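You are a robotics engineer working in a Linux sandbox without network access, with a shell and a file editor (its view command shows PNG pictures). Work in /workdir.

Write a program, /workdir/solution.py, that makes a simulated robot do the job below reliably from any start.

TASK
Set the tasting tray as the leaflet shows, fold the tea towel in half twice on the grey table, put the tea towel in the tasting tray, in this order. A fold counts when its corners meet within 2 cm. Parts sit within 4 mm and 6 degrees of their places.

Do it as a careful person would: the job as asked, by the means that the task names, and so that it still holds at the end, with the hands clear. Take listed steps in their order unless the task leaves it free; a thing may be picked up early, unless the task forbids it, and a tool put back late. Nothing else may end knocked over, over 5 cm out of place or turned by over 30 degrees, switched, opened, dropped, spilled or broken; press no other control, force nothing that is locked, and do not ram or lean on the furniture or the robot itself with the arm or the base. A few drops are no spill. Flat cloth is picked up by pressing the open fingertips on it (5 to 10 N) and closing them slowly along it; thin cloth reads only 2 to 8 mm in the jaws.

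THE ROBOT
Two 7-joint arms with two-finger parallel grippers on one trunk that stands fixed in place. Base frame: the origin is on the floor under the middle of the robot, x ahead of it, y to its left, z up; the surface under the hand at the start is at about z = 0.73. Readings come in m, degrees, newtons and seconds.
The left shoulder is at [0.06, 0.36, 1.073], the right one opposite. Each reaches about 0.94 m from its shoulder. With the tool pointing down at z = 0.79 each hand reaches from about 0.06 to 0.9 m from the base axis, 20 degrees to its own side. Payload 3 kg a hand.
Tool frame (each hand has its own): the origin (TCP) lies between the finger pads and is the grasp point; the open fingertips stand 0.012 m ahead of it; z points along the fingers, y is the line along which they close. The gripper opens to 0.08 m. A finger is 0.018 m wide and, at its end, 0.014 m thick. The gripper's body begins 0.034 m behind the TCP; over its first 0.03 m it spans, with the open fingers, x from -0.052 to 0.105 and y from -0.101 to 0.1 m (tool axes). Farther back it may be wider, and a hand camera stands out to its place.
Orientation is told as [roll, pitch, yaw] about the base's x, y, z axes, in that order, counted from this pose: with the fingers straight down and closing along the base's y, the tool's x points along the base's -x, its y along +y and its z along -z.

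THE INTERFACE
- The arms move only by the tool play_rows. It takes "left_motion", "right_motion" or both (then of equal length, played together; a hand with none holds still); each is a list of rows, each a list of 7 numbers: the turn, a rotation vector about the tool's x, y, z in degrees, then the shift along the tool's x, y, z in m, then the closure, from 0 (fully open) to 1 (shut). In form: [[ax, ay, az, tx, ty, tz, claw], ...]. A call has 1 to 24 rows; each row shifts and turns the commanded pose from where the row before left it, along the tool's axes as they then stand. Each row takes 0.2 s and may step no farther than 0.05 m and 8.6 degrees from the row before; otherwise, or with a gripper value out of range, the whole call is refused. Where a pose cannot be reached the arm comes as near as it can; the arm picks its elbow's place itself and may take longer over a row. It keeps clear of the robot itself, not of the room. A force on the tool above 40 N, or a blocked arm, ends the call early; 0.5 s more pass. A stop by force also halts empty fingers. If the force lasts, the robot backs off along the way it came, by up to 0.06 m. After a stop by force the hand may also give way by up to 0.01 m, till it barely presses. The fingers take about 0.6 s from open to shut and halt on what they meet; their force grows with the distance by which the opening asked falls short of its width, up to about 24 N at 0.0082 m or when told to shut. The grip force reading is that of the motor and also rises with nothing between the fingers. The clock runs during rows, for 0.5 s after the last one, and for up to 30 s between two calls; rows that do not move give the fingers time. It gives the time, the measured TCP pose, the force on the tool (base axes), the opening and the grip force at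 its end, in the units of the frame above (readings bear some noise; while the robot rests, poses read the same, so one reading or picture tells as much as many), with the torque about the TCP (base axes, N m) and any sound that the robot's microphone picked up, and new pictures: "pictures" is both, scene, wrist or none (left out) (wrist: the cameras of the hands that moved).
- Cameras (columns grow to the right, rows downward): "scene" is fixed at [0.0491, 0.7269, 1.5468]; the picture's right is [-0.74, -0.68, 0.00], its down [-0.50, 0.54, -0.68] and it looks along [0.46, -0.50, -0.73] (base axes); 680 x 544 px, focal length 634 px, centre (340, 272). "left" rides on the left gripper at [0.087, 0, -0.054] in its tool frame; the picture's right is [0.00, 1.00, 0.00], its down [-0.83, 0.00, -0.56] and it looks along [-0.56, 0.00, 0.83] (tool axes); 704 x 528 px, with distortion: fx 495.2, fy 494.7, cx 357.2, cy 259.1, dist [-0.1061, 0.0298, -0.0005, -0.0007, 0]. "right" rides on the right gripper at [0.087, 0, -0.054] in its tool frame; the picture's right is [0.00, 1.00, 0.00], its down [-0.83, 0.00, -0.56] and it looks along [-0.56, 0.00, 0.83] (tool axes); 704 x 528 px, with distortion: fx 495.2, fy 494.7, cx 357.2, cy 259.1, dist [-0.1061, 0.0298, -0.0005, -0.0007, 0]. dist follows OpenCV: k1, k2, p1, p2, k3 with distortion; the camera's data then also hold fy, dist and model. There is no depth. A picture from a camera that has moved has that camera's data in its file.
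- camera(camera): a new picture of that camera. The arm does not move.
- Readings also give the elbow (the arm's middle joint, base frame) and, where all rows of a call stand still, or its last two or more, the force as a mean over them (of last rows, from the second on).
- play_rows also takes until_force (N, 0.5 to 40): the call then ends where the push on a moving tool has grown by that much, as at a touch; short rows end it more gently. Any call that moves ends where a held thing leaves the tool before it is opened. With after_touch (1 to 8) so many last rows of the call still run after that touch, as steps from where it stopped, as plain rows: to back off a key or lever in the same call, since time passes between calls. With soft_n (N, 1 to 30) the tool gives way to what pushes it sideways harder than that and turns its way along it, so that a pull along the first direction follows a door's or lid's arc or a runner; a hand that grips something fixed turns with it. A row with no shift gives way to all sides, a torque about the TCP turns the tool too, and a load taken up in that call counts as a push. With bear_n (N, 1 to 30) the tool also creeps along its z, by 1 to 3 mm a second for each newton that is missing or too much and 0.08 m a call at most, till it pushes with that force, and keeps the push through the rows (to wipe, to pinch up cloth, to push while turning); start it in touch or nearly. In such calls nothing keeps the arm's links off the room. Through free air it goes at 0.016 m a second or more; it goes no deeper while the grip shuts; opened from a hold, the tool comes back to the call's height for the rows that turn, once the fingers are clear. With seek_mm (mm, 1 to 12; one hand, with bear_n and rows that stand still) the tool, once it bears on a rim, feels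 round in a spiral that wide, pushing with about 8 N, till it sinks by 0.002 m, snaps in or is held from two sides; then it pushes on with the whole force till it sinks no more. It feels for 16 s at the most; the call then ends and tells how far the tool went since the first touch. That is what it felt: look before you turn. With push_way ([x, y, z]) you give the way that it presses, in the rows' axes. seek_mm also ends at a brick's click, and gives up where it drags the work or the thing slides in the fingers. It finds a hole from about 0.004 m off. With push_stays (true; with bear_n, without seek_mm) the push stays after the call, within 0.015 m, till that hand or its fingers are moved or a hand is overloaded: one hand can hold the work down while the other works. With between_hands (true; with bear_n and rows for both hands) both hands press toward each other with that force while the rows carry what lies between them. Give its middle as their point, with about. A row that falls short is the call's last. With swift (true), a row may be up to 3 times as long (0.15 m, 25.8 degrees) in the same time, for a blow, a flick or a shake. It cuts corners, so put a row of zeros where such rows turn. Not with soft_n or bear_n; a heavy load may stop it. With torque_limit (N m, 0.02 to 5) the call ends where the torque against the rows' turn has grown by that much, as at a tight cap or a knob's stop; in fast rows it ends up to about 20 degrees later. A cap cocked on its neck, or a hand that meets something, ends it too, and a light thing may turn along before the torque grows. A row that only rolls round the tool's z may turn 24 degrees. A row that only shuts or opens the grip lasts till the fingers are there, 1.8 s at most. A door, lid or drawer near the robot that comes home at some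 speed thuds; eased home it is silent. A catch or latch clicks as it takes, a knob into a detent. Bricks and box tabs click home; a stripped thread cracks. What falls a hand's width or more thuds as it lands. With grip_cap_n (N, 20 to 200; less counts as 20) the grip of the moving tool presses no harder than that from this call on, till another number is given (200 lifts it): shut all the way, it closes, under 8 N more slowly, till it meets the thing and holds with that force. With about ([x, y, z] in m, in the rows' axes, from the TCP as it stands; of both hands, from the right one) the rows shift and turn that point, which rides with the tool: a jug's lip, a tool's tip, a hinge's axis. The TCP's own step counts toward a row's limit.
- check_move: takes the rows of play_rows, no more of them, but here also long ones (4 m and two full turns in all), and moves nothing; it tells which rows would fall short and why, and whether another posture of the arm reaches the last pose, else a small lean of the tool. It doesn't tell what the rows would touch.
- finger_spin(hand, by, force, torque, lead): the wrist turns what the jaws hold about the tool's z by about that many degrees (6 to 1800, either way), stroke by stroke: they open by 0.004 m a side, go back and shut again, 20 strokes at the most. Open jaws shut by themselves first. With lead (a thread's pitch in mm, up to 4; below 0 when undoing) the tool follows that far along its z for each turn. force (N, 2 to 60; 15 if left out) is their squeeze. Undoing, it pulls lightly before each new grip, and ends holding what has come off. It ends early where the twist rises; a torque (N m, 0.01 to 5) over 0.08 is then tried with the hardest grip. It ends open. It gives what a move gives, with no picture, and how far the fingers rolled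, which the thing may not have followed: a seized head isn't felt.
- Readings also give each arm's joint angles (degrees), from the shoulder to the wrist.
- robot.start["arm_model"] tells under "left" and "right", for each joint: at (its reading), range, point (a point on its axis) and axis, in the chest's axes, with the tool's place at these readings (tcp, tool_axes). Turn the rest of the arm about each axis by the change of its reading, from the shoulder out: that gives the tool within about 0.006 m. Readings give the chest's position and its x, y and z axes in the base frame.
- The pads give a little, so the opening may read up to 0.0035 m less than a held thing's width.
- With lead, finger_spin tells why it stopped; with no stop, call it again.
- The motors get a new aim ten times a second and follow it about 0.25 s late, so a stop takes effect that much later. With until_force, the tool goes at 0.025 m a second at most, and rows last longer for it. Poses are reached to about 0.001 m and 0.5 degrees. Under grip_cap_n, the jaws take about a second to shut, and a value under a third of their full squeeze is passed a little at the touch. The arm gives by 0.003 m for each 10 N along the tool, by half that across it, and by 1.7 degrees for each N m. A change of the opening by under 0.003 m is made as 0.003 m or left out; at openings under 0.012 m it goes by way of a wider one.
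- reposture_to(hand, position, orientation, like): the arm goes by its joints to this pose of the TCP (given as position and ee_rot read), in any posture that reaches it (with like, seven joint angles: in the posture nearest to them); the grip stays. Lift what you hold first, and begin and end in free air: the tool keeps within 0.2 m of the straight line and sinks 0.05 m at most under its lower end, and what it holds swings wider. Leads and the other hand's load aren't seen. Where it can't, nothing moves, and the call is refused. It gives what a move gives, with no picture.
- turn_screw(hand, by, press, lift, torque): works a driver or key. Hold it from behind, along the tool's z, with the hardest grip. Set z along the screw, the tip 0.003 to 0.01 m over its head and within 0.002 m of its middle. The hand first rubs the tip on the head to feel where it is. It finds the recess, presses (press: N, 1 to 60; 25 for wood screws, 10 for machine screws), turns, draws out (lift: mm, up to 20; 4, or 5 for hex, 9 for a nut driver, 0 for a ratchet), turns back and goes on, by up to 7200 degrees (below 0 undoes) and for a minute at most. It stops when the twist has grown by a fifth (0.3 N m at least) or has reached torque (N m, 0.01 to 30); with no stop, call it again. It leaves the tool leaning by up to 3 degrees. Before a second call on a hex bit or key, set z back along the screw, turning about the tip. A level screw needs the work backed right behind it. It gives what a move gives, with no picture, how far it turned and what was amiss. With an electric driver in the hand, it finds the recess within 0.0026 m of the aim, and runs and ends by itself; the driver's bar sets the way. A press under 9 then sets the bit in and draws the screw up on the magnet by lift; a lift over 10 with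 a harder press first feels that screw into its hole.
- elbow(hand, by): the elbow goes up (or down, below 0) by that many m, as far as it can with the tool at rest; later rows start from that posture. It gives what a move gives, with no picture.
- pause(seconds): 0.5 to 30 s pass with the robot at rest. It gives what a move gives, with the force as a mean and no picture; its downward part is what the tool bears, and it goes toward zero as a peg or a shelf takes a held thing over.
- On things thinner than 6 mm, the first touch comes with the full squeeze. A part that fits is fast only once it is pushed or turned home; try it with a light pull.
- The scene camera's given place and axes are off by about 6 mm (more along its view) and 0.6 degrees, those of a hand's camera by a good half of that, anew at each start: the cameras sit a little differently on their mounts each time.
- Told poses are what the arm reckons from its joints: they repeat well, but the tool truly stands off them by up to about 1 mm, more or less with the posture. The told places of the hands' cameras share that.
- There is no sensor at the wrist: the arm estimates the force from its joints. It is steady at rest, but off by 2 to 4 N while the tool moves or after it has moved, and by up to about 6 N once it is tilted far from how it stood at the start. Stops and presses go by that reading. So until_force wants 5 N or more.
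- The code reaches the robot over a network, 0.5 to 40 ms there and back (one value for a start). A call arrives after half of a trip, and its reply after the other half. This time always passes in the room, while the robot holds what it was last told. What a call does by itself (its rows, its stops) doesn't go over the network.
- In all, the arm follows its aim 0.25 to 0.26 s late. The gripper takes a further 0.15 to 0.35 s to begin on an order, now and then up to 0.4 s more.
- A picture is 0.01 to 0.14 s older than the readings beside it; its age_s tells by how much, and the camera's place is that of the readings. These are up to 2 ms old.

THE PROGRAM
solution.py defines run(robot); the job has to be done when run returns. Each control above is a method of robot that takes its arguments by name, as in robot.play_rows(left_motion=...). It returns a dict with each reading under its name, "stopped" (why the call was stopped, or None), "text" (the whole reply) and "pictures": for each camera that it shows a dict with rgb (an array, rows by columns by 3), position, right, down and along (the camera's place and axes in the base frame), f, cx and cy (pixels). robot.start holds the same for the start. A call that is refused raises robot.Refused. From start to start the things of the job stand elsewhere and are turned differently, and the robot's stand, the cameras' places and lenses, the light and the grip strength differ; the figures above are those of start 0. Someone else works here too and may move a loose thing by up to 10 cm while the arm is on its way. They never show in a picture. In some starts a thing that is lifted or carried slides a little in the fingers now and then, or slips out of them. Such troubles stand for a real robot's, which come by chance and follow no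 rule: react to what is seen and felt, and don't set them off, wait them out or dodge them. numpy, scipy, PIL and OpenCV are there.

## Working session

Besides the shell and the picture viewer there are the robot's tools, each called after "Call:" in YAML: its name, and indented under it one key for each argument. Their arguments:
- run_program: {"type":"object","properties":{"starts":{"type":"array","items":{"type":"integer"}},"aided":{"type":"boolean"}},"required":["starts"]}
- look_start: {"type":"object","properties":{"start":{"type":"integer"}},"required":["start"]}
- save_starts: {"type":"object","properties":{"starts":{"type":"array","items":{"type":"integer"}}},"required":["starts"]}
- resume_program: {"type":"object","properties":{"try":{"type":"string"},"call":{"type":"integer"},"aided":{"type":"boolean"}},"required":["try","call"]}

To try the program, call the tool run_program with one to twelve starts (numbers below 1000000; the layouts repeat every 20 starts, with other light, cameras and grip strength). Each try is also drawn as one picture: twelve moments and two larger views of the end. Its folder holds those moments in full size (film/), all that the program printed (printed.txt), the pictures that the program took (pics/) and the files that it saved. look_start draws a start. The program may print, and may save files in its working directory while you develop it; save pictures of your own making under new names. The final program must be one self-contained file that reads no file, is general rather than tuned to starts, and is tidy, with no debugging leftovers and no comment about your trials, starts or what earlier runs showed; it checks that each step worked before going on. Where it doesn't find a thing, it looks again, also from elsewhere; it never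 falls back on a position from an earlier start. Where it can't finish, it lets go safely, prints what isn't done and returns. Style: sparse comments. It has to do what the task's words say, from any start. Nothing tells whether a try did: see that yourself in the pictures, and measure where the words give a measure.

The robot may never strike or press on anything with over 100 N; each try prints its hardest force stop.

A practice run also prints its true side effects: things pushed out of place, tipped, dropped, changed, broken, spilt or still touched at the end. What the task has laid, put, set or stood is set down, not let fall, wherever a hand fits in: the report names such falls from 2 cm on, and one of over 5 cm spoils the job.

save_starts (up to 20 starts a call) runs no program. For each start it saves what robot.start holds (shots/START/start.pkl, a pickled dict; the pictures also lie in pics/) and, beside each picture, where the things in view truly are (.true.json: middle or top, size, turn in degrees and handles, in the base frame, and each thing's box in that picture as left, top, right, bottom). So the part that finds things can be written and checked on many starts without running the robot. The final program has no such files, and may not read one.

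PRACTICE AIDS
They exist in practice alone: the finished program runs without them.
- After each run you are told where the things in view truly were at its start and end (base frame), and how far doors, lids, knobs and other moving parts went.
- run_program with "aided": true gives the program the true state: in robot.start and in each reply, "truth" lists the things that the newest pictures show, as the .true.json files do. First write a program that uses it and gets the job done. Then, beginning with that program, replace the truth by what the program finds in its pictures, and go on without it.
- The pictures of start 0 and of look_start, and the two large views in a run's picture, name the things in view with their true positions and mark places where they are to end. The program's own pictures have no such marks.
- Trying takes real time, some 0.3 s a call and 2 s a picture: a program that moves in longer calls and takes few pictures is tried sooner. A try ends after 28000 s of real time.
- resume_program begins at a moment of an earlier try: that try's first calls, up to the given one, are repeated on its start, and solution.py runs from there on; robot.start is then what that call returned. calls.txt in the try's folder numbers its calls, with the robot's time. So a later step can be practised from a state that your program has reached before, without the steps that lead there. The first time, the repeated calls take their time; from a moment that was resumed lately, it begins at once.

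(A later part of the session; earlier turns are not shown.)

```bash
cd /workdir && cat src/00_head.py src/30_arms.py src/50_cloth.py
```

```text
"""Set the tasting tray, fold the tea towel in half twice and put it in the tray."""
from dataclasses import dataclass
from itertools import permutations

import cv2
import numpy as np
from scipy import ndimage
from scipy.optimize import least_squares
from scipy.spatial.transform import Rotation

TABLE = 0.73
HANDS = ("left", "right")
SHOULDER = {"left": np.array([0.06, 0.36, 1.073]), "right": np.array([0.06, -0.36, 1.073])}
PARK = {"left": np.array([0.42, 0.45, 1.1]), "right": np.array([0.42, -0.42, 1.1])}
LENS = np.array([0.087, 0.0, -0.054])
LENS_AXIS = np.array([-0.56, 0.0, 0.83])
UP = np.array([0.0, 0.0, 1.0])


class Trouble(Exception):
    """A step did not work; it may be tried again."""


def unit(v):
    v = np.asarray(v, float)
    return v / max(np.linalg.norm(v), 1e-9)


def dist(a, b):
    return float(np.linalg.norm(np.asarray(a)[:2] - np.asarray(b)[:2]))


def at(xy, height=0.0):
    """The point at this height over the table."""
    return np.array([xy[0], xy[1], TABLE + height])


def heading(v):
    return float(np.degrees(np.arctan2(v[1], v[0])))


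def way(degrees):
    return np.array([np.cos(np.radians(degrees)), np.sin(np.radians(degrees))])


def wrap(degrees):
    return (degrees + 180) % 360 - 180


def spin(degrees):
    return Rotation.from_euler("z", degrees, degrees=True).as_matrix()


def tool(yaw=0.0, pitch=0.0, roll=0.0):
    return Rotation.from_euler("xyz", [roll, pitch, yaw], degrees=True).as_matrix() @ np.diag([-1.0, 1.0, -1.0])


def frame(point, axes):
    return np.r_[np.c_[axes, point], [[0, 0, 0, 1]]]


def carried(matrix, points):
    return points @ matrix[:3, :3].T + matrix[:3, 3]


def ramp(value, low, high):
    return np.clip((value - low) / (high - low), 0, 1)


def block(x, y, z, step=0.008):
    """Points that fill a box."""
    axes = [np.linspace(a, b, int(np.ceil(abs(b - a) / step)) + 1) for a, b in (x, y, z)]
    return np.stack(np.meshgrid(*axes), -1).reshape(-1, 3)


# ---------------------------------------------------------------- the arms

def hand_points(width):
    """The hand with its camera, in the tool's axes."""
    tip = block((-0.009, 0.009), (width / 2, width / 2 + 0.014), (-0.005, 0.012))
    root = block((-0.012, 0.012), (width / 2 + 0.008, width / 2 + 0.026), (-0.034, -0.014))
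    return np.r_[tip, root, tip * [1, -1, 1], root * [1, -1, 1],
                 block((-0.026, 0.026), (-0.103, 0.103), (-0.034, -0.034)),
                 block((-0.03, 0.03), (-0.103, 0.103), (-0.11, -0.07), 0.04),
                 block((-0.053, -0.026), (-0.019, 0.019), (-0.08, -0.043), 0.013),
                 block((0.072, 0.112), (-0.016, 0.016), (-0.08, -0.044), 0.014),
                 block((0.03, 0.07), (0, 0), (-0.07, -0.07), 0.02),
                 block((-0.05, 0.05), (-0.05, 0.05), (-0.26, -0.11), 0.05)]


def strain(hand, point, axes):
    """0 where the arm stands easily, over 1 where it cannot stand."""
    reach = point - 0.207 * axes[:, 2] - SHOULDER[hand]
    outward = unit(reach - axes[:, 2] * (reach @ axes[:, 2]))
    span = np.linalg.norm(reach - 0.088 * outward)
    twist = np.degrees(np.arctan2(np.cross(-axes[:, 0], outward) @ axes[:, 2], -axes[:, 0] @ outward))
    inward = twist if hand == "right" else -twist
    return max(0.0, (0.29 - span) / 0.075, (span - 0.64) / 0.07, (-inward - 85) / 28, (inward - 120) / 50)


def own_yaw(hand, yaw):
    """This yaw, counted within the range of the hand's last joint."""
    middle = 50 if hand == "right" else -50
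    return middle + wrap(yaw - middle)


def between(a, b, t):
    turn = Rotation.from_matrix(a[1].T @ b[1]).as_rotvec()
    return a[0] + (b[0] - a[0]) * t, a[1] @ Rotation.from_rotvec(turn * t).as_matrix()


class Arms:
    def __init__(self, robot):
        self.robot, self.now = robot, robot.start
        self.opening = {h: 0.08 if self.width(h) > 0.07 else 0.0 for h in HANDS}
        self.mount = {h: np.zeros(6) for h in HANDS}
        self.lens = {h: np.linalg.inv(frame(*self.pose(h))) @ camera_frame(self.now["pictures"][h]) for h in HANDS}

    def point(self, hand):
        return np.array(self.now[hand + "_position"], float)

    def axes(self, hand):
        roll, pitch, yaw = self.now[hand + "_ee_rot"]
        return tool(yaw, pitch, roll)

    def pose(self, hand):
        return self.point(hand), self.axes(hand)

    def width(self, hand):
        return self.now[hand + "_gripper_width"]

    def force(self, hand):
        return np.array(self.now[hand + "_contact_force"], float)

    def look(self, hand):
        picture = self.robot.camera(camera=hand)["pictures"][hand]
        return View(picture, self.lens[hand], self.width(hand), self.mount[hand])

    def play(self, rows, **options):
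        """Play rows for each hand; returns why they stopped early, if they did."""
        for k in range(0, len(next(iter(rows.values()))), 24):
            motions = {hand + "_motion": some[k:k + 24] for hand, some in rows.items()}
            self.now = self.robot.play_rows(pictures="none", **motions, **options)
            if self.now["stopped"]:
                return self.now["stopped"]
        return None

    def follow(self, paths, step=0.04, **options):
        """Lead each hand through its (point, axes) poses, in step with the other."""
        last = {hand: self.pose(hand) for hand in paths}
        rows = {hand: [] for hand in paths}
        for goals in zip(*paths.values()):
            legs = {hand: (last[hand], (np.asarray(p, float), axes)) for hand, (p, axes) in zip(paths, goals)}
            count = int(np.ceil(max(max(np.linalg.norm(b[0] - a[0]) / step, 1e-3,
                                        np.degrees(Rotation.from_matrix(a[1].T @ b[1]).magnitude()) / 8)
                                    for a, b in legs.values())))
            for hand, leg in legs.items():
                for k in range(count):
                    (p, axes), (q, turned) = between(*leg, k / count), between(*leg, (k + 1) / count)
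                    turn = Rotation.from_matrix(axes.T @ turned).as_rotvec(degrees=True)
                    rows[hand].append([*turn.tolist(), *((q - p) @ axes).tolist(), 1 - self.opening[hand] / 0.08])
                last[hand] = leg[1]
        return self.play(rows, **options)

    def move(self, hand, point, axes=None, step=0.04, **options):
        return self.follow({hand: [(point, self.axes(hand) if axes is None else axes)]}, step, **options)

    def shift(self, hands, by, step=0.04, **options):
        return self.follow({h: [(self.point(h) + by, self.axes(h))] for h in hands}, step, **options)

    def settle(self, hand, point, axes, step=0.02):
        for _ in range(3):
            stopped = self.move(hand, point, axes, step)
            if stopped or np.linalg.norm(self.point(hand) - point) < 0.0007:
                return stopped
        return None

    def grip(self, hands, opening, rows=1):
        return self.grip_each(dict.fromkeys(hands, opening), rows)

    def grip_each(self, openings, rows=1, still=None):
        """Set each hand's opening; the finger on the side that its still points to keeps its place."""
        steps = {}
        for hand, opening in openings.items():
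            side = np.sign(np.dot(still[hand], self.axes(hand)[:2, 1])) if still else 0
            widths = np.linspace(min(self.width(hand), 0.08), opening, rows + 1)
            # Rows with a shift, however slight, do not wait for the fingers, which then move evenly.
            steps[hand] = [[0.0, 0.0, 0.0, 0.0, float((a - b) / 2 * side), 5e-5 * (-1) ** k * (rows > 1), float(np.clip(1 - b / 0.08, 0, 1))]
                           for k, (a, b) in enumerate(zip(widths, widths[1:]))]
            self.opening[hand] = opening
        return self.play(steps)

    def wait(self, seconds):
        self.now = self.robot.pause(seconds=seconds)

    def untangle(self, hand):
        """Near its limits an arm swings the elbow out and keeps it there; bring it back in free air."""
        joints = self.now[hand + "_joint angles"]
        if abs(joints[2]) > 60 or abs(joints[0]) > 90:
            try:
                self.now = self.robot.reposture_to(hand=hand, position=PARK[hand].tolist(), orientation=[0, 0, 0],
                                                   like=[0, -20, 0, 140, 0, 60, 0])
            except self.robot.Refused:
                pass


class Bench:
    """What is known of the table, and how to move over it."""

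    def __init__(self, robot):
        self.arms = Arms(robot)
        self.tray = None
        self.near_edge = None
        self.leaflet = None
        self.loose = {}
        self.seated = []

    def foot_of(self, part):
        return at(self.tray.pocket(part.pocket), part.seat) if part in self.seated else self.loose.get(part)

    def leaflet_x(self, y):
        return self.leaflet[0] + self.leaflet[1] * y

    def room(self, points, without=()):
        """The least gap between these points and the things on the table."""
        height, gaps = points[:, 2] - TABLE, [np.ones(len(points))]
        for part in LEAFLET_ORDER:
            foot = self.foot_of(part)
            if foot is not None and part not in without:
                gaps.append(np.maximum(np.linalg.norm(points[:, :2] - foot[:2], axis=1) - part.radius,
                                       points[:, 2] - foot[2] - part.height))
        if self.tray and "tray" not in without:
            local = self.tray.local(points)
            gaps.append(np.maximum(self.tray.gap(points), height - np.where(local[:, 0] > 0.04, WALL, DECK)))
        if self.leaflet and self.tray:
            before = (self.leaflet_x(points[:, 1]) + 0.5 * height - points[:, 0]) * 0.89 - 0.004
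            gaps.append(np.max([before, height - 0.27, 0.11 - self.tray.local(points)[:, 1]], axis=0))
        return float(np.min(gaps))

    def travel(self, hand, point, axes, load=None, without=(), margin=0.012, step=0.04, slack=0.012):
        """Go up, across and down, as low as clears everything; it ends higher if there is no room."""
        arms = self.arms
        body = hand_points(max(arms.width(hand), arms.opening[hand]))
        body = body if load is None else np.r_[body, load]
        point = np.array(point, float)
        while self.room(body @ axes.T + point, without) < min(margin, 0.008) and point[2] < 1.12:
            point[2] += 0.004
        start, goal = arms.pose(hand), (point, axes)
        detours = [0.0] if load is None or dist(start[0], point) < 0.1 else [0.0, 0.05, 0.1]
        sideways = np.cross(UP, unit((point - start[0]) * [1, 1, 0])) * np.sign(start[0][1] - point[1])
        yaws = [own_yaw(hand, heading(r[:, 1]) - 90) for r in (start[1], axes)]

        def route(level, detour):
            a, b = ((np.r_[p[:2], max(p[2], level)], r) for p, r in (start, goal))
            if np.ptp(yaws) > 165:
                return [a, ((a[0] + b[0]) / 2, tool(np.mean(yaws))), b]
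            return [a] + [(p + detour * sideways, r) for p, r in (between(a, b, t) for t in (0.3, 0.8)) if detour] + [b]

        def clear(poses):
            for a, b in zip(poses, poses[1:]):
                turn = np.degrees(Rotation.from_matrix(a[1].T @ b[1]).magnitude())
                for t in np.linspace(0, 1, int(max(dist(a[0], b[0]) / 0.012, turn / 6)) + 2):
                    p, r = between(a, b, t)
                    if self.room(body @ r.T + p, without) <= margin:
                        return False
            return True

        routes = (route(level, d) for level in np.arange(min(start[0][2], point[2]), 1.12, 0.01) for d in detours)
        path = next(filter(clear, routes), route(1.12, 0.0))
        path = ([path[0]] * 2 if path[0][0][2] > start[0][2] + 0.002 else []) + path[1:]
        path += [path[-1], goal] if path[-1][0][2] > point[2] + 0.002 else []
        stopped = arms.follow({hand: path}, step)
        if stopped or np.linalg.norm(arms.point(hand) - point) > slack:
            raise Trouble(f"the {hand} hand did not arrive ({stopped})")

    def park(self, hand):
        self.travel(hand, PARK[hand], tool())
        self.arms.untangle(hand)

    def viewpoint(self, hand, target, distance, yaw=0.0, pitch=30.0):
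        """A pose with the target in the middle of the hand's picture."""
        def cost(pose, change):
            tight = ramp(self.room(hand_points(0.08) @ pose[1].T + pose[0]), 0.03, 0.0)
            return change + 3 * strain(hand, *pose) ** 2 + 9 * tight

        options = []
        for turn in (0, -20, 20):
            for lean in range(-15, 56, 5):
                axes = tool(yaw + turn, lean)
                pose = (target - axes @ (LENS + distance * LENS_AXIS), axes)
                options.append((cost(pose, abs(lean - pitch) / 30 + abs(turn) / 30), pose))
        return min(options, key=lambda o: o[0])[1]

    def look_at(self, hand, target, distance, yaw=0.0, pitch=30.0):
        self.arms.opening[hand] = 0.08
        self.travel(hand, *self.viewpoint(hand, target, distance, yaw, pitch), margin=0.025, step=0.048, slack=0.07)
        return self.arms.look(hand)

    def find_tray(self):
        places = [(0.5, -0.33), (0.42, -0.42), (0.62, -0.3), (0.4, -0.15), (0.6, -0.55), (0.55, 0.0), (0.45, -0.65)]
        for xy in ([self.tray.row] if self.tray else []) + places:
            view = self.look_at("right", at(xy), 0.48)
            score, tray = spot_tray(view, Grid.around(xy, 0.36, 0.001), self.seated)
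            note("tray", round(score, 2), tray)
            if score > 0.5:
                self.tray = tray
                return view
        raise Trouble("the tray was not found")

    def note_borders(self, view):
        low = self.tray.spot(0, 0.12) - [0.22, 0]
        edge, leaflet = spot_borders(view, Grid(low, low + [0.7, 0.55], 0.001))
        self.near_edge, self.leaflet = edge or self.near_edge, leaflet or self.leaflet

    def calibrate(self, hand, views, marks_in, layout, slack):
        """Fit the camera's offset on its mount; marks_in(view) gives the points of the layout that a view shows."""
        mount = self.arms.mount[hand]
        counts = {}
        for depth in (0.0, -0.005, 0.005, -0.01, 0.01):
            mount[:] = [0, 0, depth, 0, 0, 0]
            counts[depth] = sum(len(marks_in(view)) for view in views)
            if counts[depth] >= 2.5 * len(views):
                break
        mount[2] = max(counts, key=counts.get)
        for _ in range(2):
            marks = [marks_in(view) for view in views]
            if sum(len(m) > 1 for m in marks) < len(views) - 1:
                return False
            fitted, misfit = fit_mount(list(zip(views, marks)), mount, layout, slack)
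            note("mount", hand, np.round(fitted * 1e3, 1), round(misfit, 2), [len(m) for m in marks], counts)
            if misfit > 1.5:
                return False
            mount[:] = fitted
        return True

    def calibrate_right(self):
        """On the tray's pockets."""
        for _ in range(3):
            views = [self.find_tray()]
            views += [self.look_at("right", at(self.tray.row, DECK), distance, yaw, 15)
                      for yaw, distance in ((75, 0.24), (-75, 0.24), (0, 0.2))]
            layout = {k: at(self.tray.pocket(k), DECK) for k in range(3)}
            if self.calibrate("right", views, lambda view: fit_pockets(view, self.tray)[1], layout, 0.05):
                self.tray = fit_pockets(views[-1], self.tray)[0] or self.tray
                return
        raise Trouble("the views of the tray do not agree")

    def calibrate_left(self):
        """On the loose parts, whose places the right hand's camera has given."""
        self.park("right")
        known = {part: foot + UP * part.face[0][0] for part, foot in self.loose.items()}
        target = np.mean(sorted(known.values(), key=lambda p: dist(p, SHOULDER["left"]))[:3], axis=0)
        views = [self.look_at("left", target, distance, yaw, 15) for yaw, distance in ((0, 0.42), (-100, 0.27), (-30, 0.25))]

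        def marks_in(view):
            feet = {part: fit_part(view, part, foot) for part, foot in self.loose.items() if view.sees(known[part])}
            return {part: foot + UP * part.face[0][0] for part, foot in feet.items()
                    if foot is not None and dist(foot, known[part]) < 0.025}

        self.calibrate("left", views, marks_in, known, 0.002)
        self.park("left")



# ---------------------------------------------------------------- seeing the towel

LONG, SHORT = 0.44, 0.29


def normal(v):
    return np.array([-v[1], v[0]])


def disc(radius):
    return cv2.getStructuringElement(cv2.MORPH_ELLIPSE, (2 * radius + 1,) * 2)


@dataclass
class Tip:
    point: np.ndarray
    inward: np.ndarray
    angle: float


class Cloth:
    """The towel's outline on a level plane, as one picture shows it."""

    def __init__(self, view, grid, tray, height=0.003):
        self.grid = grid
        rgb, valid = view.chart(grid, height)
        r, b = hues(blur(rgb, 1.0))
        grey = valid & (is_grey(r, b) > 0.5) & (rgb.mean(2) > 35)
        r, b = (v - (np.median(v[grey]) if grey.sum() > 2000 else 0) for v in (r, b))
        green = (-(r + b) / 2).astype(np.float32)
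        local = tray.local(grid.points())
        allowed = valid & ~((local[..., 0] < 0.045) & (local[..., 1] < 0.125)) & (rgb.max(2) > 14)
        deep = allowed & (green > 0.15) & (r < -0.12) & (b < -0.05)
        deep = cv2.morphologyEx(deep.astype(np.uint8), cv2.MORPH_OPEN, disc(2))
        beside = cv2.dilate(deep, disc(12))
        bare = grey & (beside == 0) & (np.abs(green) < 0.05)
        green -= cv2.blur(green * bare, (81, 81)) / (cv2.blur(bare.astype(np.float32), (81, 81)) + 0.01)
        # The pale stripes are only a little greener than the table.
        pale = allowed & (green > np.maximum(0.038, 0.45 * cv2.dilate(green * deep, disc(2)))) & (r < 0.05)
        mask = cv2.morphologyEx(pale.astype(np.uint8) & beside, cv2.MORPH_OPEN, disc(1))
        mask = cv2.morphologyEx(mask, cv2.MORPH_CLOSE, disc(7))
        contours = cv2.findContours(mask, cv2.RETR_EXTERNAL, cv2.CHAIN_APPROX_NONE)[0]
        contour = max(contours, key=cv2.contourArea, default=np.zeros((1, 1, 2), np.int32))
        self.mask = cv2.drawContours(np.zeros_like(mask), [contour], 0, 1, -1)
        self.area = self.mask.sum() * grid.cell ** 2
        self.middle = grid.xy(ndimage.center_of_mass(self.mask))
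        self.outline = ndimage.gaussian_filter1d(grid.xy(contour[:, 0, ::-1]), 1.5, axis=0, mode="wrap")
        self.seen = grid.read(cv2.erode(np.pad(valid[1:-1, 1:-1], 1).astype(np.uint8), disc(3)), self.outline) > 0.5
        self.whole = self.seen.mean() > 0.985
        a, c = slopes(blur(np.log(rgb[..., 0] + 8), 1.0))
        weave = (a + 1j * c) ** 4 / (a * a + c * c + 1e-6) ** 1.5 * cv2.erode(self.mask, disc(3))
        self.weave = [blur(v, 9) for v in (weave.real, weave.imag, np.abs(weave))]

    def covers(self, xy):
        return self.grid.read(self.mask, np.asarray(xy)) > 0.5

    def tips(self):
        """The outline's convex corners."""
        points = self.outline
        before, after = (np.roll(points, n, 0) - points for n in (28, -28))
        before, after = (v / (np.linalg.norm(v, axis=1)[:, None] + 1e-9) for v in (before, after))
        angle = np.degrees(np.arccos(np.clip((before * after).sum(1), -1, 1)))
        angle[~self.covers(points + 0.006 * (before + after)) | ~self.seen] = 180
        sharp = (angle < 130) & (angle == ndimage.minimum_filter1d(angle, 61, mode="wrap"))
        return [Tip(points[k], unit(before[k] + after[k]), angle[k]) for k in np.nonzero(sharp)[0]]

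    def farthest(self, origin):
        """The outline's tip that lies farthest from this point."""
        point = self.outline[np.linalg.norm(self.outline - origin[:2], axis=1).argmax()]
        ring = point + 0.055 * np.array([way(turn) for turn in range(0, 360, 3)])
        inside = self.covers(ring)
        return Tip(point, unit((ring[inside] - point).sum(0) + 0.01 * (self.middle - point)), 360 * inside.mean())

    def deepest(self):
        return self.grid.xy(np.unravel_index(cv2.distanceTransform(self.mask, cv2.DIST_L2, 3).argmax(), self.mask.shape))

    def checks(self, points):
        """The way that the checks run at these points, as a fourfold angle in complex form."""
        real, imag, total = (self.grid.read(v, points) for v in self.weave)
        return (real + 1j * imag) / (total + 1e-3)

    def long_edge(self):
        """(ends, way into the towel) of the neatest long edge that lies on top, on the far side; the checks run with it."""
        best = (np.inf, None)
        for corner, end in permutations(self.tips(), 2):
            along, length = unit(end.point - corner.point), dist(corner.point, end.point)
            side = np.sign(corner.inward @ normal(along)) * normal(along)
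            if (70 < corner.angle < 122 and 0.4 < corner.inward @ along < 0.9 and end.inward @ along < -0.3
                    and side[0] < -0.6 and 0.8 * LONG < length < 1.06 * LONG):
                ways = self.checks(corner.point + 0.028 * side + np.arange(0.04, 0.27, 0.01)[:, None] * along)
                first = ways[:5].mean()
                parallel = (first / complex(*along) ** 4).real / (abs(first) + 0.02)
                steady = (ways[11:].mean() * first.conjugate()).real / (abs(first) + 0.1)
                flaws = abs(length - LONG) / 0.02 + sum(max(0, tip.angle - 98) for tip in (corner, end)) / 15
                note("   edge", (corner.point * 1e3).round(), (end.point * 1e3).round(), round(steady, 2), round(parallel, 2), round(flaws, 2))
                if parallel > 0.84 and steady > 0.38:
                    best = min(best, (flaws, ((corner.point, end.point), side)), key=lambda e: e[0])
        return best[1]

    def side(self, start, end):
        """The outline near the start of this side, as a line (point, direction)."""
        along = unit(end - start)
        run, off = (self.outline - start) @ along, (self.outline - start) @ normal(along)
        step = np.roll(self.outline, 5, 0) - np.roll(self.outline, -5, 0)
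        near = (run > 0.012) & (run < 0.08) & (np.abs(off) < 0.03) & self.seen
        near &= np.abs(step @ along) > 2 * np.abs(step @ normal(along))
        if near.sum() < 15:
            return None
        middle = np.median(self.outline[near], axis=0)
        if np.ptp(run[near]) < 0.04:
            return middle, along
        line = cv2.fitLine((self.outline[near] * 1e3).astype(np.float32), cv2.DIST_L1, 0, 0.01, 0.01).ravel()
        return line[2:] / 1e3, line[:2].astype(float)

    def corner(self, guess, first, second):
        """Where the two sides meet that run from about here in these directions, or None."""
        for _ in range(2):
            lines = [self.side(guess, guess + direction) for direction in (first, second)]
            if not all(lines) or abs(lines[0][1] @ normal(lines[1][1])) < 0.5:
                return None
            (p, u), (q, v) = lines
            guess = p + u * ((q - p) @ normal(v)) / (u @ normal(v))
        return guess

    def corners(self):
        """Near left, far left, far right and near right, taking the outline for a rectangle."""
        box = cv2.boxPoints(cv2.minAreaRect((self.outline * 1e3).astype(np.float32))).astype(float) / 1e3
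        middle = box.mean(0)
        box = sorted(box, key=lambda p: -heading(p - middle))
        box = [self.outline[((self.outline - middle) @ (unit(box[k] - box[k - 1]) + unit(box[k] - box[k - 3]))).argmax()]
               for k in range(4)]
        fitted = [self.corner(box[k], box[k - 1] - box[k], box[k - 3] - box[k]) for k in range(4)]
        return np.array([rough if fine is None else fine for rough, fine in zip(box, fitted)])

    def raggedness(self, corners):
        """How far the outline and the figure of these corners part."""
        figure = np.concatenate([np.linspace(corners[k - 1], corners[k], 150) for k in range(4)])
        gaps = np.linalg.norm(figure[:, None] - self.outline[::2], axis=2)
        return float(max(gaps.min(0).max(), gaps.min(1).max()))
```

```bash
cd /workdir && cat dev/dbg.py dev/r2.py dev/x1.py rs rx mk lg; ls dev
```

```text
import time as _time, pickle as _pickle
_log = open("log.txt", "w", buffering=1)
_trace = open("trace.txt", "w", buffering=1)
_t0 = _time.time()
_n = [0, 0.0]
np.set_printoptions(suppress=True, linewidth=200, legacy="1.25")
def note(*a):
    print("%4.0f %4.0f #%d" % (_time.time() - _t0, _n[1], _n[0]), *a, file=_log)
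class Traced:
    def __init__(self, robot):
        self._r = robot; self.start = robot.start; self.Refused = robot.Refused; self.truth = {}
        self._see(robot.start)
        try: _pickle.dump(Arms(robot).lens, open("lens.pkl", "wb"))
        except Exception: pass
    def _see(self, r):
        for t in r.get("truth") or []:
            if "centre" in t or t["name"] not in self.truth: self.truth[t["name"]] = t
    def __getattr__(self, name):
        f = getattr(self._r, name)
        def g(**k):
            r = f(**k); _n[0] += 1; self.last = r; _n[1] = r.get("time", _n[1]); self._see(r)
            s = "#%d %.1f %s " % (_n[0], _n[1], name)
            for h in ("left", "right"):
                if h + "_motion" in k:
                    m = np.array(k[h + "_motion"])
                    s += "%s[%d %s c%.2f] p%s r%s f%s w%.4f g%.0f " % (h[0].upper(), len(m), (m[:, 3:6].sum(0) * 1e3).round(1), m[-1, 6], np.array(r[h + "_position"]), np.array(r[h + "_ee_rot"]), np.array(r[h + "_contact_force"]), r[h + "_gripper_width"], r[h + "_grip_force"])
            s += str({a: b for a, b in k.items() if "motion" not in a and a != "pictures"}) + " " + str(r.get("stopped") or "")
            extra = [l for l in r.get("text", "").splitlines() if l.strip() and not l.startswith(("left_", "right_", "time", "chest", "stopped", "right joints", "left joints"))]
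            print(s, *([] if name == "camera" else extra), file=_trace)
            return r
        return g
TRUE = dict(zip([p.name for p in LEAFLET_ORDER], ['tasting cup', 'infuser basket', 'cup lid', 'sand timer', 'leaf caddy', 'caddy lid']))
def spy(folder, shot=True):
    robot = folder.arms.robot
    if not robot.truth: return ""
    if shot: robot.camera(camera="scene")
    t = robot.truth.get("tea towel")
    if not t or "own_corners" not in t: return "?"
    c = np.array(t["own_corners"])
    return "T%s o%.2f S%d/%d" % (str((c * 1e3 - [0, 0, 730]).round().astype(int).tolist()).replace(" ", ""), t["lies_open"], round(max(np.linalg.norm(p - q) for p in c for q in c) * 1e3), round(max(dist(p, q) for p in c for q in c) * 1e3))
import json as _json
_data = open("data.txt", "w", buffering=1)
V = {}
def rec(folder, tag, shot=True, **k):
    robot = folder.arms.robot
    if shot and robot.truth: robot.camera(camera="scene")
    t = robot.truth.get("tea towel") or {}
    A = folder.arms
    d = dict(tag=tag, n=_n[0], t=_n[1], T=t.get("own_corners"), top=t.get("top_z"), **{h: A.point(h).tolist() + A.now[h + "_ee_rot"] + [A.width(h)] for h in HANDS}, **k)
    print(_json.dumps(d, default=lambda a: np.asarray(a).tolist()), file=_data)
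def draw_variants(rng):
    for k, o in CHOICES.items(): V[k] = o[rng.integers(len(o))]
def run(robot):
    bench = Bench(Traced(robot))
    try:
        bench.park("left")
        bench.calibrate_right()
        setter = TraySetter(bench)
        setter.survey(CUP)
        bench.calibrate_left()
        setter.run()
        _pickle.dump((bench.tray.row, bench.tray.yaw, bench.near_edge, bench.leaflet, bench.arms.mount, _n[0]), open("state.pkl", "wb"))
        f = TowelFolder(bench); t0 = _n[1]; done = 0
        note("TRAYDONE", bench.near_edge, bench.leaflet)
        rng = np.random.default_rng(int(abs(bench.tray.row[0]) * 1e7) % 100000); draw_variants(rng)
        while _n[1] - t0 < BUDGET + 100 * f.folds and done < CYCLES:
            try:
                if f.step():
                    done += 1; note("CYCLE", done)
                    if done < CYCLES: f.fetch(f.look())
            except Trouble as t:
                note("TROUBLE", t); f.recover()
    except Trouble as t:
        note("GAVE UP", t)
def run(robot):
    b = restore(robot, RUN)
    f = TowelFolder(b)
    V.update(dict(fold1=(.045,.007,.007,0), fold2=(.08,.007,.016,55), rag=.022), **VV)
    if PLACE: f.place = np.array(PLACE)
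    f.folds = FOLDS
    for _ in range(STEPS):
        try:
            if f.step(): return
        except Trouble as t:
            note("TROUBLE", t); f.recover()
    c = f.look(); rec(f, "look", corners=c.corners(), rag=c.raggedness(c.corners()))
    exec(AFTER)
#!/bin/bash
# rs RUN STEPS [extra python]: build a towel-only resume program
cd /workdir; echo "RUN='$1'; STEPS=$2; VV={}; PLACE=None; FOLDS=0; AFTER=''; $3" > /tmp/cfg.py; ./mk dev/dbg.py dev/states.py dev/x1.py /tmp/cfg.py
#!/bin/bash
# rx FILE [python]: build a resume experiment
cd /workdir; echo "RUN='012_start3'; $2" > /tmp/cfg.py; ./mk dev/dbg.py dev/states.py $1 /tmp/cfg.py
#!/bin/bash
# usage: ./mk [extra files]  -> solution.py ; lib.py holds the sources without extras
cd /workdir; cat src/*.py > dev/lib.py; cat src/*.py "$@" > solution.py; python3 -m py_compile solution.py
#!/bin/bash
# lg RUN [pattern]: towel part of the logs
cd /workdir; for d in runs/${1}_start*; do echo "== $d"; sed -n '/TRAYDONE/,$p' $d/log.txt | grep -E "${2:-LOOK|TROUBLE|GAVE|span|halted}" | cut -c6-190 | sed 's/area //; s/True //; s/\. / /g; s/\.\]/]/g; s/ o[01]\...//'; grep -c TROUBLE <(sed '/TRAYDONE/,$d' $d/log.txt); done
core.py
crop.py
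cz.py
dat.py
dbg.py
e1.py
e2.py
e3.py
e4.py
e5.py
e6.py
ed.py
k1.py
k2.py
lib.py
load.py
m.py
mkstates.py
mont.py
ph1.py
pics.py
r1.py
r2.py
res.sh
show.sh
states.py
t1.py
t2.py
t3.py
t4.py
t5.py
t6.py
tl.py
top.py
vis0.py
x1.py
x2.py
xa.py
xc.py
xm.py
xn.py
xo.py
xp.py
xq.py
xr.py
xs.py
xt.py
xu.py
zoom.py
```

```bash
cd /workdir && ./lg 101 | head -80; cat dev/cz.py; cat dev/ed.py; cat dev/dat.py
```

```text
== runs/101_start0
 226 #185 LOOK 0 0.0248 [293  89 237  57] [244 300] rag 60 T[[491,207,3],[583,197,1],[695,370,3],[676,229,15]] S261/261
 319 #229   span 0.412 0.519 [0.003, 0.0025]
 339 #238 LOOK 0 0.0392 [ 15 412 193 526] [418 524] rag 21 T[[465,-39,1],[548,101,19],[457,482,7],[513,250,1]] S521/521
 401 #270 TROUBLE the right hand did not arrive (None)
 416 #279 LOOK 0 0.0562 [ 11 418 190 503] [417 508] rag 64 T[[729,488,29],[737,323,1],[622,14,1],[781,105,9]] S487/486
 554 #343   span 0.388 0.486 [0.0022, 0.0021]
 569 #351 LOOK 0 0.0793 [  5 424 291 536] [427 536] rag 43 T[[489,476,33],[619,296,16],[468,-48,5],[689,128,9]] S525/524
 600 #365   span 0.392 0.411 [0.0025, 0.0024]
 626 #381 LOOK 0 0.1280 [297 439 275 445] [514 539] rag 13 T[[761,312,8],[470,302,1],[485,-137,1],[765,-97,9]] S527/527
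0
== runs/101_start1
 225 #186 LOOK 0 0.0326 [255 119 302  52] [285 290] rag 39 T[[410,96,4],[502,36,1],[659,137,2],[636,188,1]] S252/252
 289 #218 TROUBLE the right hand did not arrive (None)
 303 #225 LOOK 0 0.0564 [  9 425 239 480] [426 484] rag 57 T[[437,-46,2],[656,-19,1],[630,393,29],[689,148,18]] S480/480
 332 #239   span 0.389 0.41 [0.0017, 0.0027]
 359 #255 LOOK 0 0.1265 [289 435 292 442] [519 533] rag 8 T[[365,-219,1],[657,-205,1],[660,225,3],[369,222,1]] S533/533
 385 #270 LOOK 0 0.1266 [294 435 290 439] [515 535] rag 10 T[[365,-215,1],[658,-206,1],[664,228,1],[374,224,1]] S534/534
 410 #283 LOOK 0 0.1297 [297 441 295 443] [529 535] rag 8 T[[365,-215,1],[661,-212,1],[663,230,1],[371,231,1]] S536/536
 457 #306 LOOK 1 0.0657 [222 299 222 297] [372 370] rag 8 T[[353,-147,1],[353,150,1],[354,149,3],[359,-143,3]] S297/297
 503 #329 LOOK 2 0.0335 [146 225 150 225] [271 268] rag 6 T[[378,-101,2],[378,-98,5],[383,-101,6],[383,-96,1]] S7/7
 528 #339 LOOK 2 0.0334 [228 148 221 151] [268 272] rag 6 T[[467,-118,2],[470,-118,4],[467,-123,6],[471,-122,1]] S6/6
 554 #354 LOOK 2 0.0336 [240 151 210 154] [275 267] rag 14 T[[489,-337,8],[491,-337,11],[480,-355,10],[496,-337,7]] S24/24
0
== runs/101_start10
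 229 #187 LOOK 0 0.0263 [264 141 251 189] [236 359] rag 57 T[[465,155,1],[557,153,1],[699,324,1],[644,186,1]] S289/289
 328 #231   span 0.395 0.485 [0.0032, 0.0028]
 344 #239 LOOK 0 0.0625 [269 371  10 510] [511 375] rag 60 T[[411,-130,1],[559,21,1],[386,345,46],[547,164,2]] S478/476
 373 #253   span 0.357 0.376 [0.0032, 0.0028]
 391 #264   halted [0.028, 0.028]
 400 #269 LOOK 0 0.1000 [276 390 282 375] [443 502] rag 35 T[[421,-176,11],[702,-167,1],[731,209,10],[471,147,5]] S494/494
 425 #283   span 0.357 0.397 [0.0018, 0.0024]
 451 #299 LOOK 0 0.1253 [283 419 288 446] [518 518] rag 8 T[[426,-209,10],[711,-175,1],[683,224,1],[402,236,1]] S514/514
 479 #314 LOOK 0 0.1259 [287 423 290 445] [517 525] rag 8 T[[422,-200,10],[712,-178,1],[704,229,1],[415,244,1]] S516/516
 502 #327 LOOK 0 0.1274 [289 427 294 446] [525 525] rag 7 T[[421,-198,11],[713,-182,1],[703,230,1],[414,247,1]] S523/523
 530 #338 TROUBLE a hand fell short with the towel
 546 #346 LOOK 1 0.0702 [294 206 286 269] [364 383] rag 40 T[[429,-117,11],[707,-54,1],[699,151,1],[406,150,1]] S381/380
 635 #390   span 0.409 0.495 [0.0028, 0.0024]
0
== runs/101_start11
 262 #251 LOOK 0 0.0246 [298 101 257  42] [263 305] rag 48 T[[313,163,1],[407,144,1],[556,292,1],[484,206,25]] S275/275
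 351 #295   span 0.394 0.474 [0.0044, 0.0027]
 366 #302 LOOK 0 0.0483 [ 56 358 220 436] [366 457] rag 44 T[[350,-45,5],[460,124,1],[371,405,15],[361,255,18]] S451/450
 434 #334 TROUBLE the right hand did not arrive (None)
 445 #341 LOOK 0 0.0460 [ 93 433  15 496] [498 434] rag 114 T[[497,428,34],[612,192,12],[391,-46,3],[411,31,19]] S487/486
 527 #383 TROUBLE the towel is not in the fingers
 539 #391 LOOK 0 0.0348 [ 38 419  90 472] [438 459] rag 80 T[[519,406,47],[515,263,1],[351,-10,18],[425,98,1]] S450/449
 603 #422 TROUBLE the right hand did not arrive (None)
 615 #429 LOOK 0 0.0428 [ 46 385 132 466] [426 433] rag 51 T[[347,-3,8],[496,10,1],[510,376,42],[573,296,1]] S414/413
 683 #461 TROUBLE the right hand did not arrive (None)
1
== runs/101_start16
 226 #200 LOOK 0 0.0289 [177 103 240 210] [212 293] rag 47 T[[523,188,18],[612,166,1],[805,265,1],[673,159,25]] S293/292
 318 #244   span 0.415 0.49 [0.0026, 0.0082]
 333 #252 LOOK 0 0.0754 [239 217 243 505] [395 422] rag 54 T[[511,-126,11],[693,39,1],[539,381,9],[724,242,1]] S508/508
 424 #295   span 0.442 0.528 [0.0021, 0.0034]
 439 #303 LOOK 0 0.0580 [  8 403 270 507] [406 509] rag 17 T[[494,-142,10],[704,18,1],[516,379,28],[649,153,1]] S522/521
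 469 #317   span 0.368 0.389 [0.0026, 0.0024]
 494 #333 LOOK 0 0.1044 [295 425 289 343] [433 524] rag 27 T[[519,-140,1],[811,-126,1],[804,289,19],[585,127,3]] S515/515
 518 #347   span 0.386 0.414 [0.0019, 0.0024]
 544 #363 LOOK 0 0.1243 [271 436 290 443] [516 526] rag 10 T[[518,-157,1],[810,-139,1],[788,302,2],[521,288,1]] S533/533
 571 #378 LOOK 0 0.1258 [289 442 291 439] [516 538] rag 12 T[[519,-152,1],[812,-140,1],[809,300,1],[525,289,1]] S537/537
 594 #391 LOOK 0 0.1291 [293 445 295 442] [530 535] rag 8 T[[521,-153,1],[817,-148,1],[812,296,1],[523,292,1]] S535/535
 606 #395 TROUBLE the hands did not reach the fold
 619 #401 LOOK 0 0.1293 [292 446 294 442] [529 535] rag 8 T[[521,-153,1],[817,-148,1],[812,296,1],[523,292,1]] S535/535
 631 #405 TROUBLE the hands did not reach the fold
 646 #414 LOOK 0 0.1296 [294 446 294 443] [529 536] rag 8 T[[521,-153,1],[817,-148,1],[812,296,1],[523,292,1]] S535/535
 658 #418 TROUBLE the fingers did not reach the towel
0
== runs/101_start9
 208 #182 LOOK 0 0.0259 [116 282  48 262] [281 283] rag 24 T[[349,224,1],[447,190,1],[590,345,1],[565,367,1]] S270/270
 299 #226   span 0.397 0.5 [0.0022, 0.0028]
 314 #233 LOOK 0 0.0743 [272 219 251 478] [401 427] rag 57 T[[350,-74,5],[547,82,1],[333,406,1],[574,290,4]] S480/480
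 340 #247   span 0.4 0.418 [0.0022, 0.0025]
 365 #263 LOOK 0 0.1214 [293 418 243 442] [505 508] rag 22 T[[586,-155,1],[356,-154,12],[314,280,1],[608,280,2]] S513/513
 393 #274 TROUBLE the towel is not in the fingers
 409 #284 LOOK 0 0.1217 [277 439 247 441] [519 505] rag 21 T[[586,-151,1],[349,-146,12],[329,290,1],[607,282,1]] S510/510
 433 #298   span 0.41 0.419 [0.0025, 0.002]
 458 #314 LOOK 0 0.1157 [294 444 237 442] [512 519] rag 15 T[[546,-160,2],[340,-157,12],[315,279,1],[609,278,1]] S512/511
 547 #357   span 0.399 0.439 [0.0028, 0.0034]
import sys; sys.path.insert(0,'/workdir/dev')
from t6 import *
import json
# cz.py half scale cols run@n:corner,... : zoom on a true corner
half,scale,cols=float(sys.argv[1]),float(sys.argv[2]),int(sys.argv[3]); out=[];names=[]
for a in sys.argv[4:]:
    run,ks=a.split('@'); S,log=load(run); D={r['n']:r for r in map(json.loads,open(f'/workdir/runs/{run}/data.txt'))}
    for kc in ks.split(','):
        k,c=map(int,kc.split(':')); T=np.array(D[k]['T']); v=S[max(n for n in S if n<=k and S[n].hand in HANDS)].view()
        g=Grid.around(T[c,:2]+.4*half*unit(T.mean(0)[:2]-T[c,:2]),half,.001/scale); rgb,ok=v.chart(g,.003); im=np.ascontiguousarray((np.clip(rgb*1.4,0,255)*ok[...,None]).astype(np.uint8)[...,::-1])
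        for i,p in enumerate(T): cv2.circle(im,tuple(int(round(x)) for x in g.index(p[:2])[::-1]),2,(0,0,255),-1)
        out.append(im); names.append(f'{run[4:]}@{k}:{c} z{(T[c,2]-.73)*1e3:.0f}')
mont(out,'/workdir/view/a.png',cols,1,names)
def sub(f,a,b):
    s=open(f).read(); assert s.count(a)>=1,(f,a); open(f,'w').write(s.replace(a,b,1))
def cut(f,a,b,new):
    s=open(f).read(); i=s.index(a); j=len(s) if b is None else s.index(b,i); open(f,'w').write(s[:i]+new+s[j:])
H='/workdir/src/00_head.py'; V='/workdir/src/10_view.py'; T='/workdir/src/40_tray.py'; A='/workdir/src/30_arms.py'; P='/workdir/src/20_parts.py'
C='/workdir/src/50_cloth.py'; W='/workdir/src/60_towel.py'
import json,sys,numpy as np
def rows(run): return [json.loads(l) for l in open(f'/workdir/runs/{run}/data.txt')]
mm=lambda a: str((np.array(a)*1e3).round().astype(int).tolist()).replace(' ','')
if __name__=='__main__':
    for d in rows(sys.argv[1]):
        if len(sys.argv)>2 and not int(sys.argv[2])<=d['n']<=int(sys.argv[3]): continue
        hs=[mm(np.array(d[h][:3])-[0,0,.73])+' w%.1f'%(d[h][6]*1e3) for h in ('left','right') if d[h][2]<.9]
        if d['tag']=='seen': print(d['n'],'seen',mm(d['guess']),d['seen'] and mm(d['seen']))
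        elif d['tag']!='flat': print(d['n'],d['tag'],mm(np.array(d['T'])-[0,0,.73]),*hs)
```

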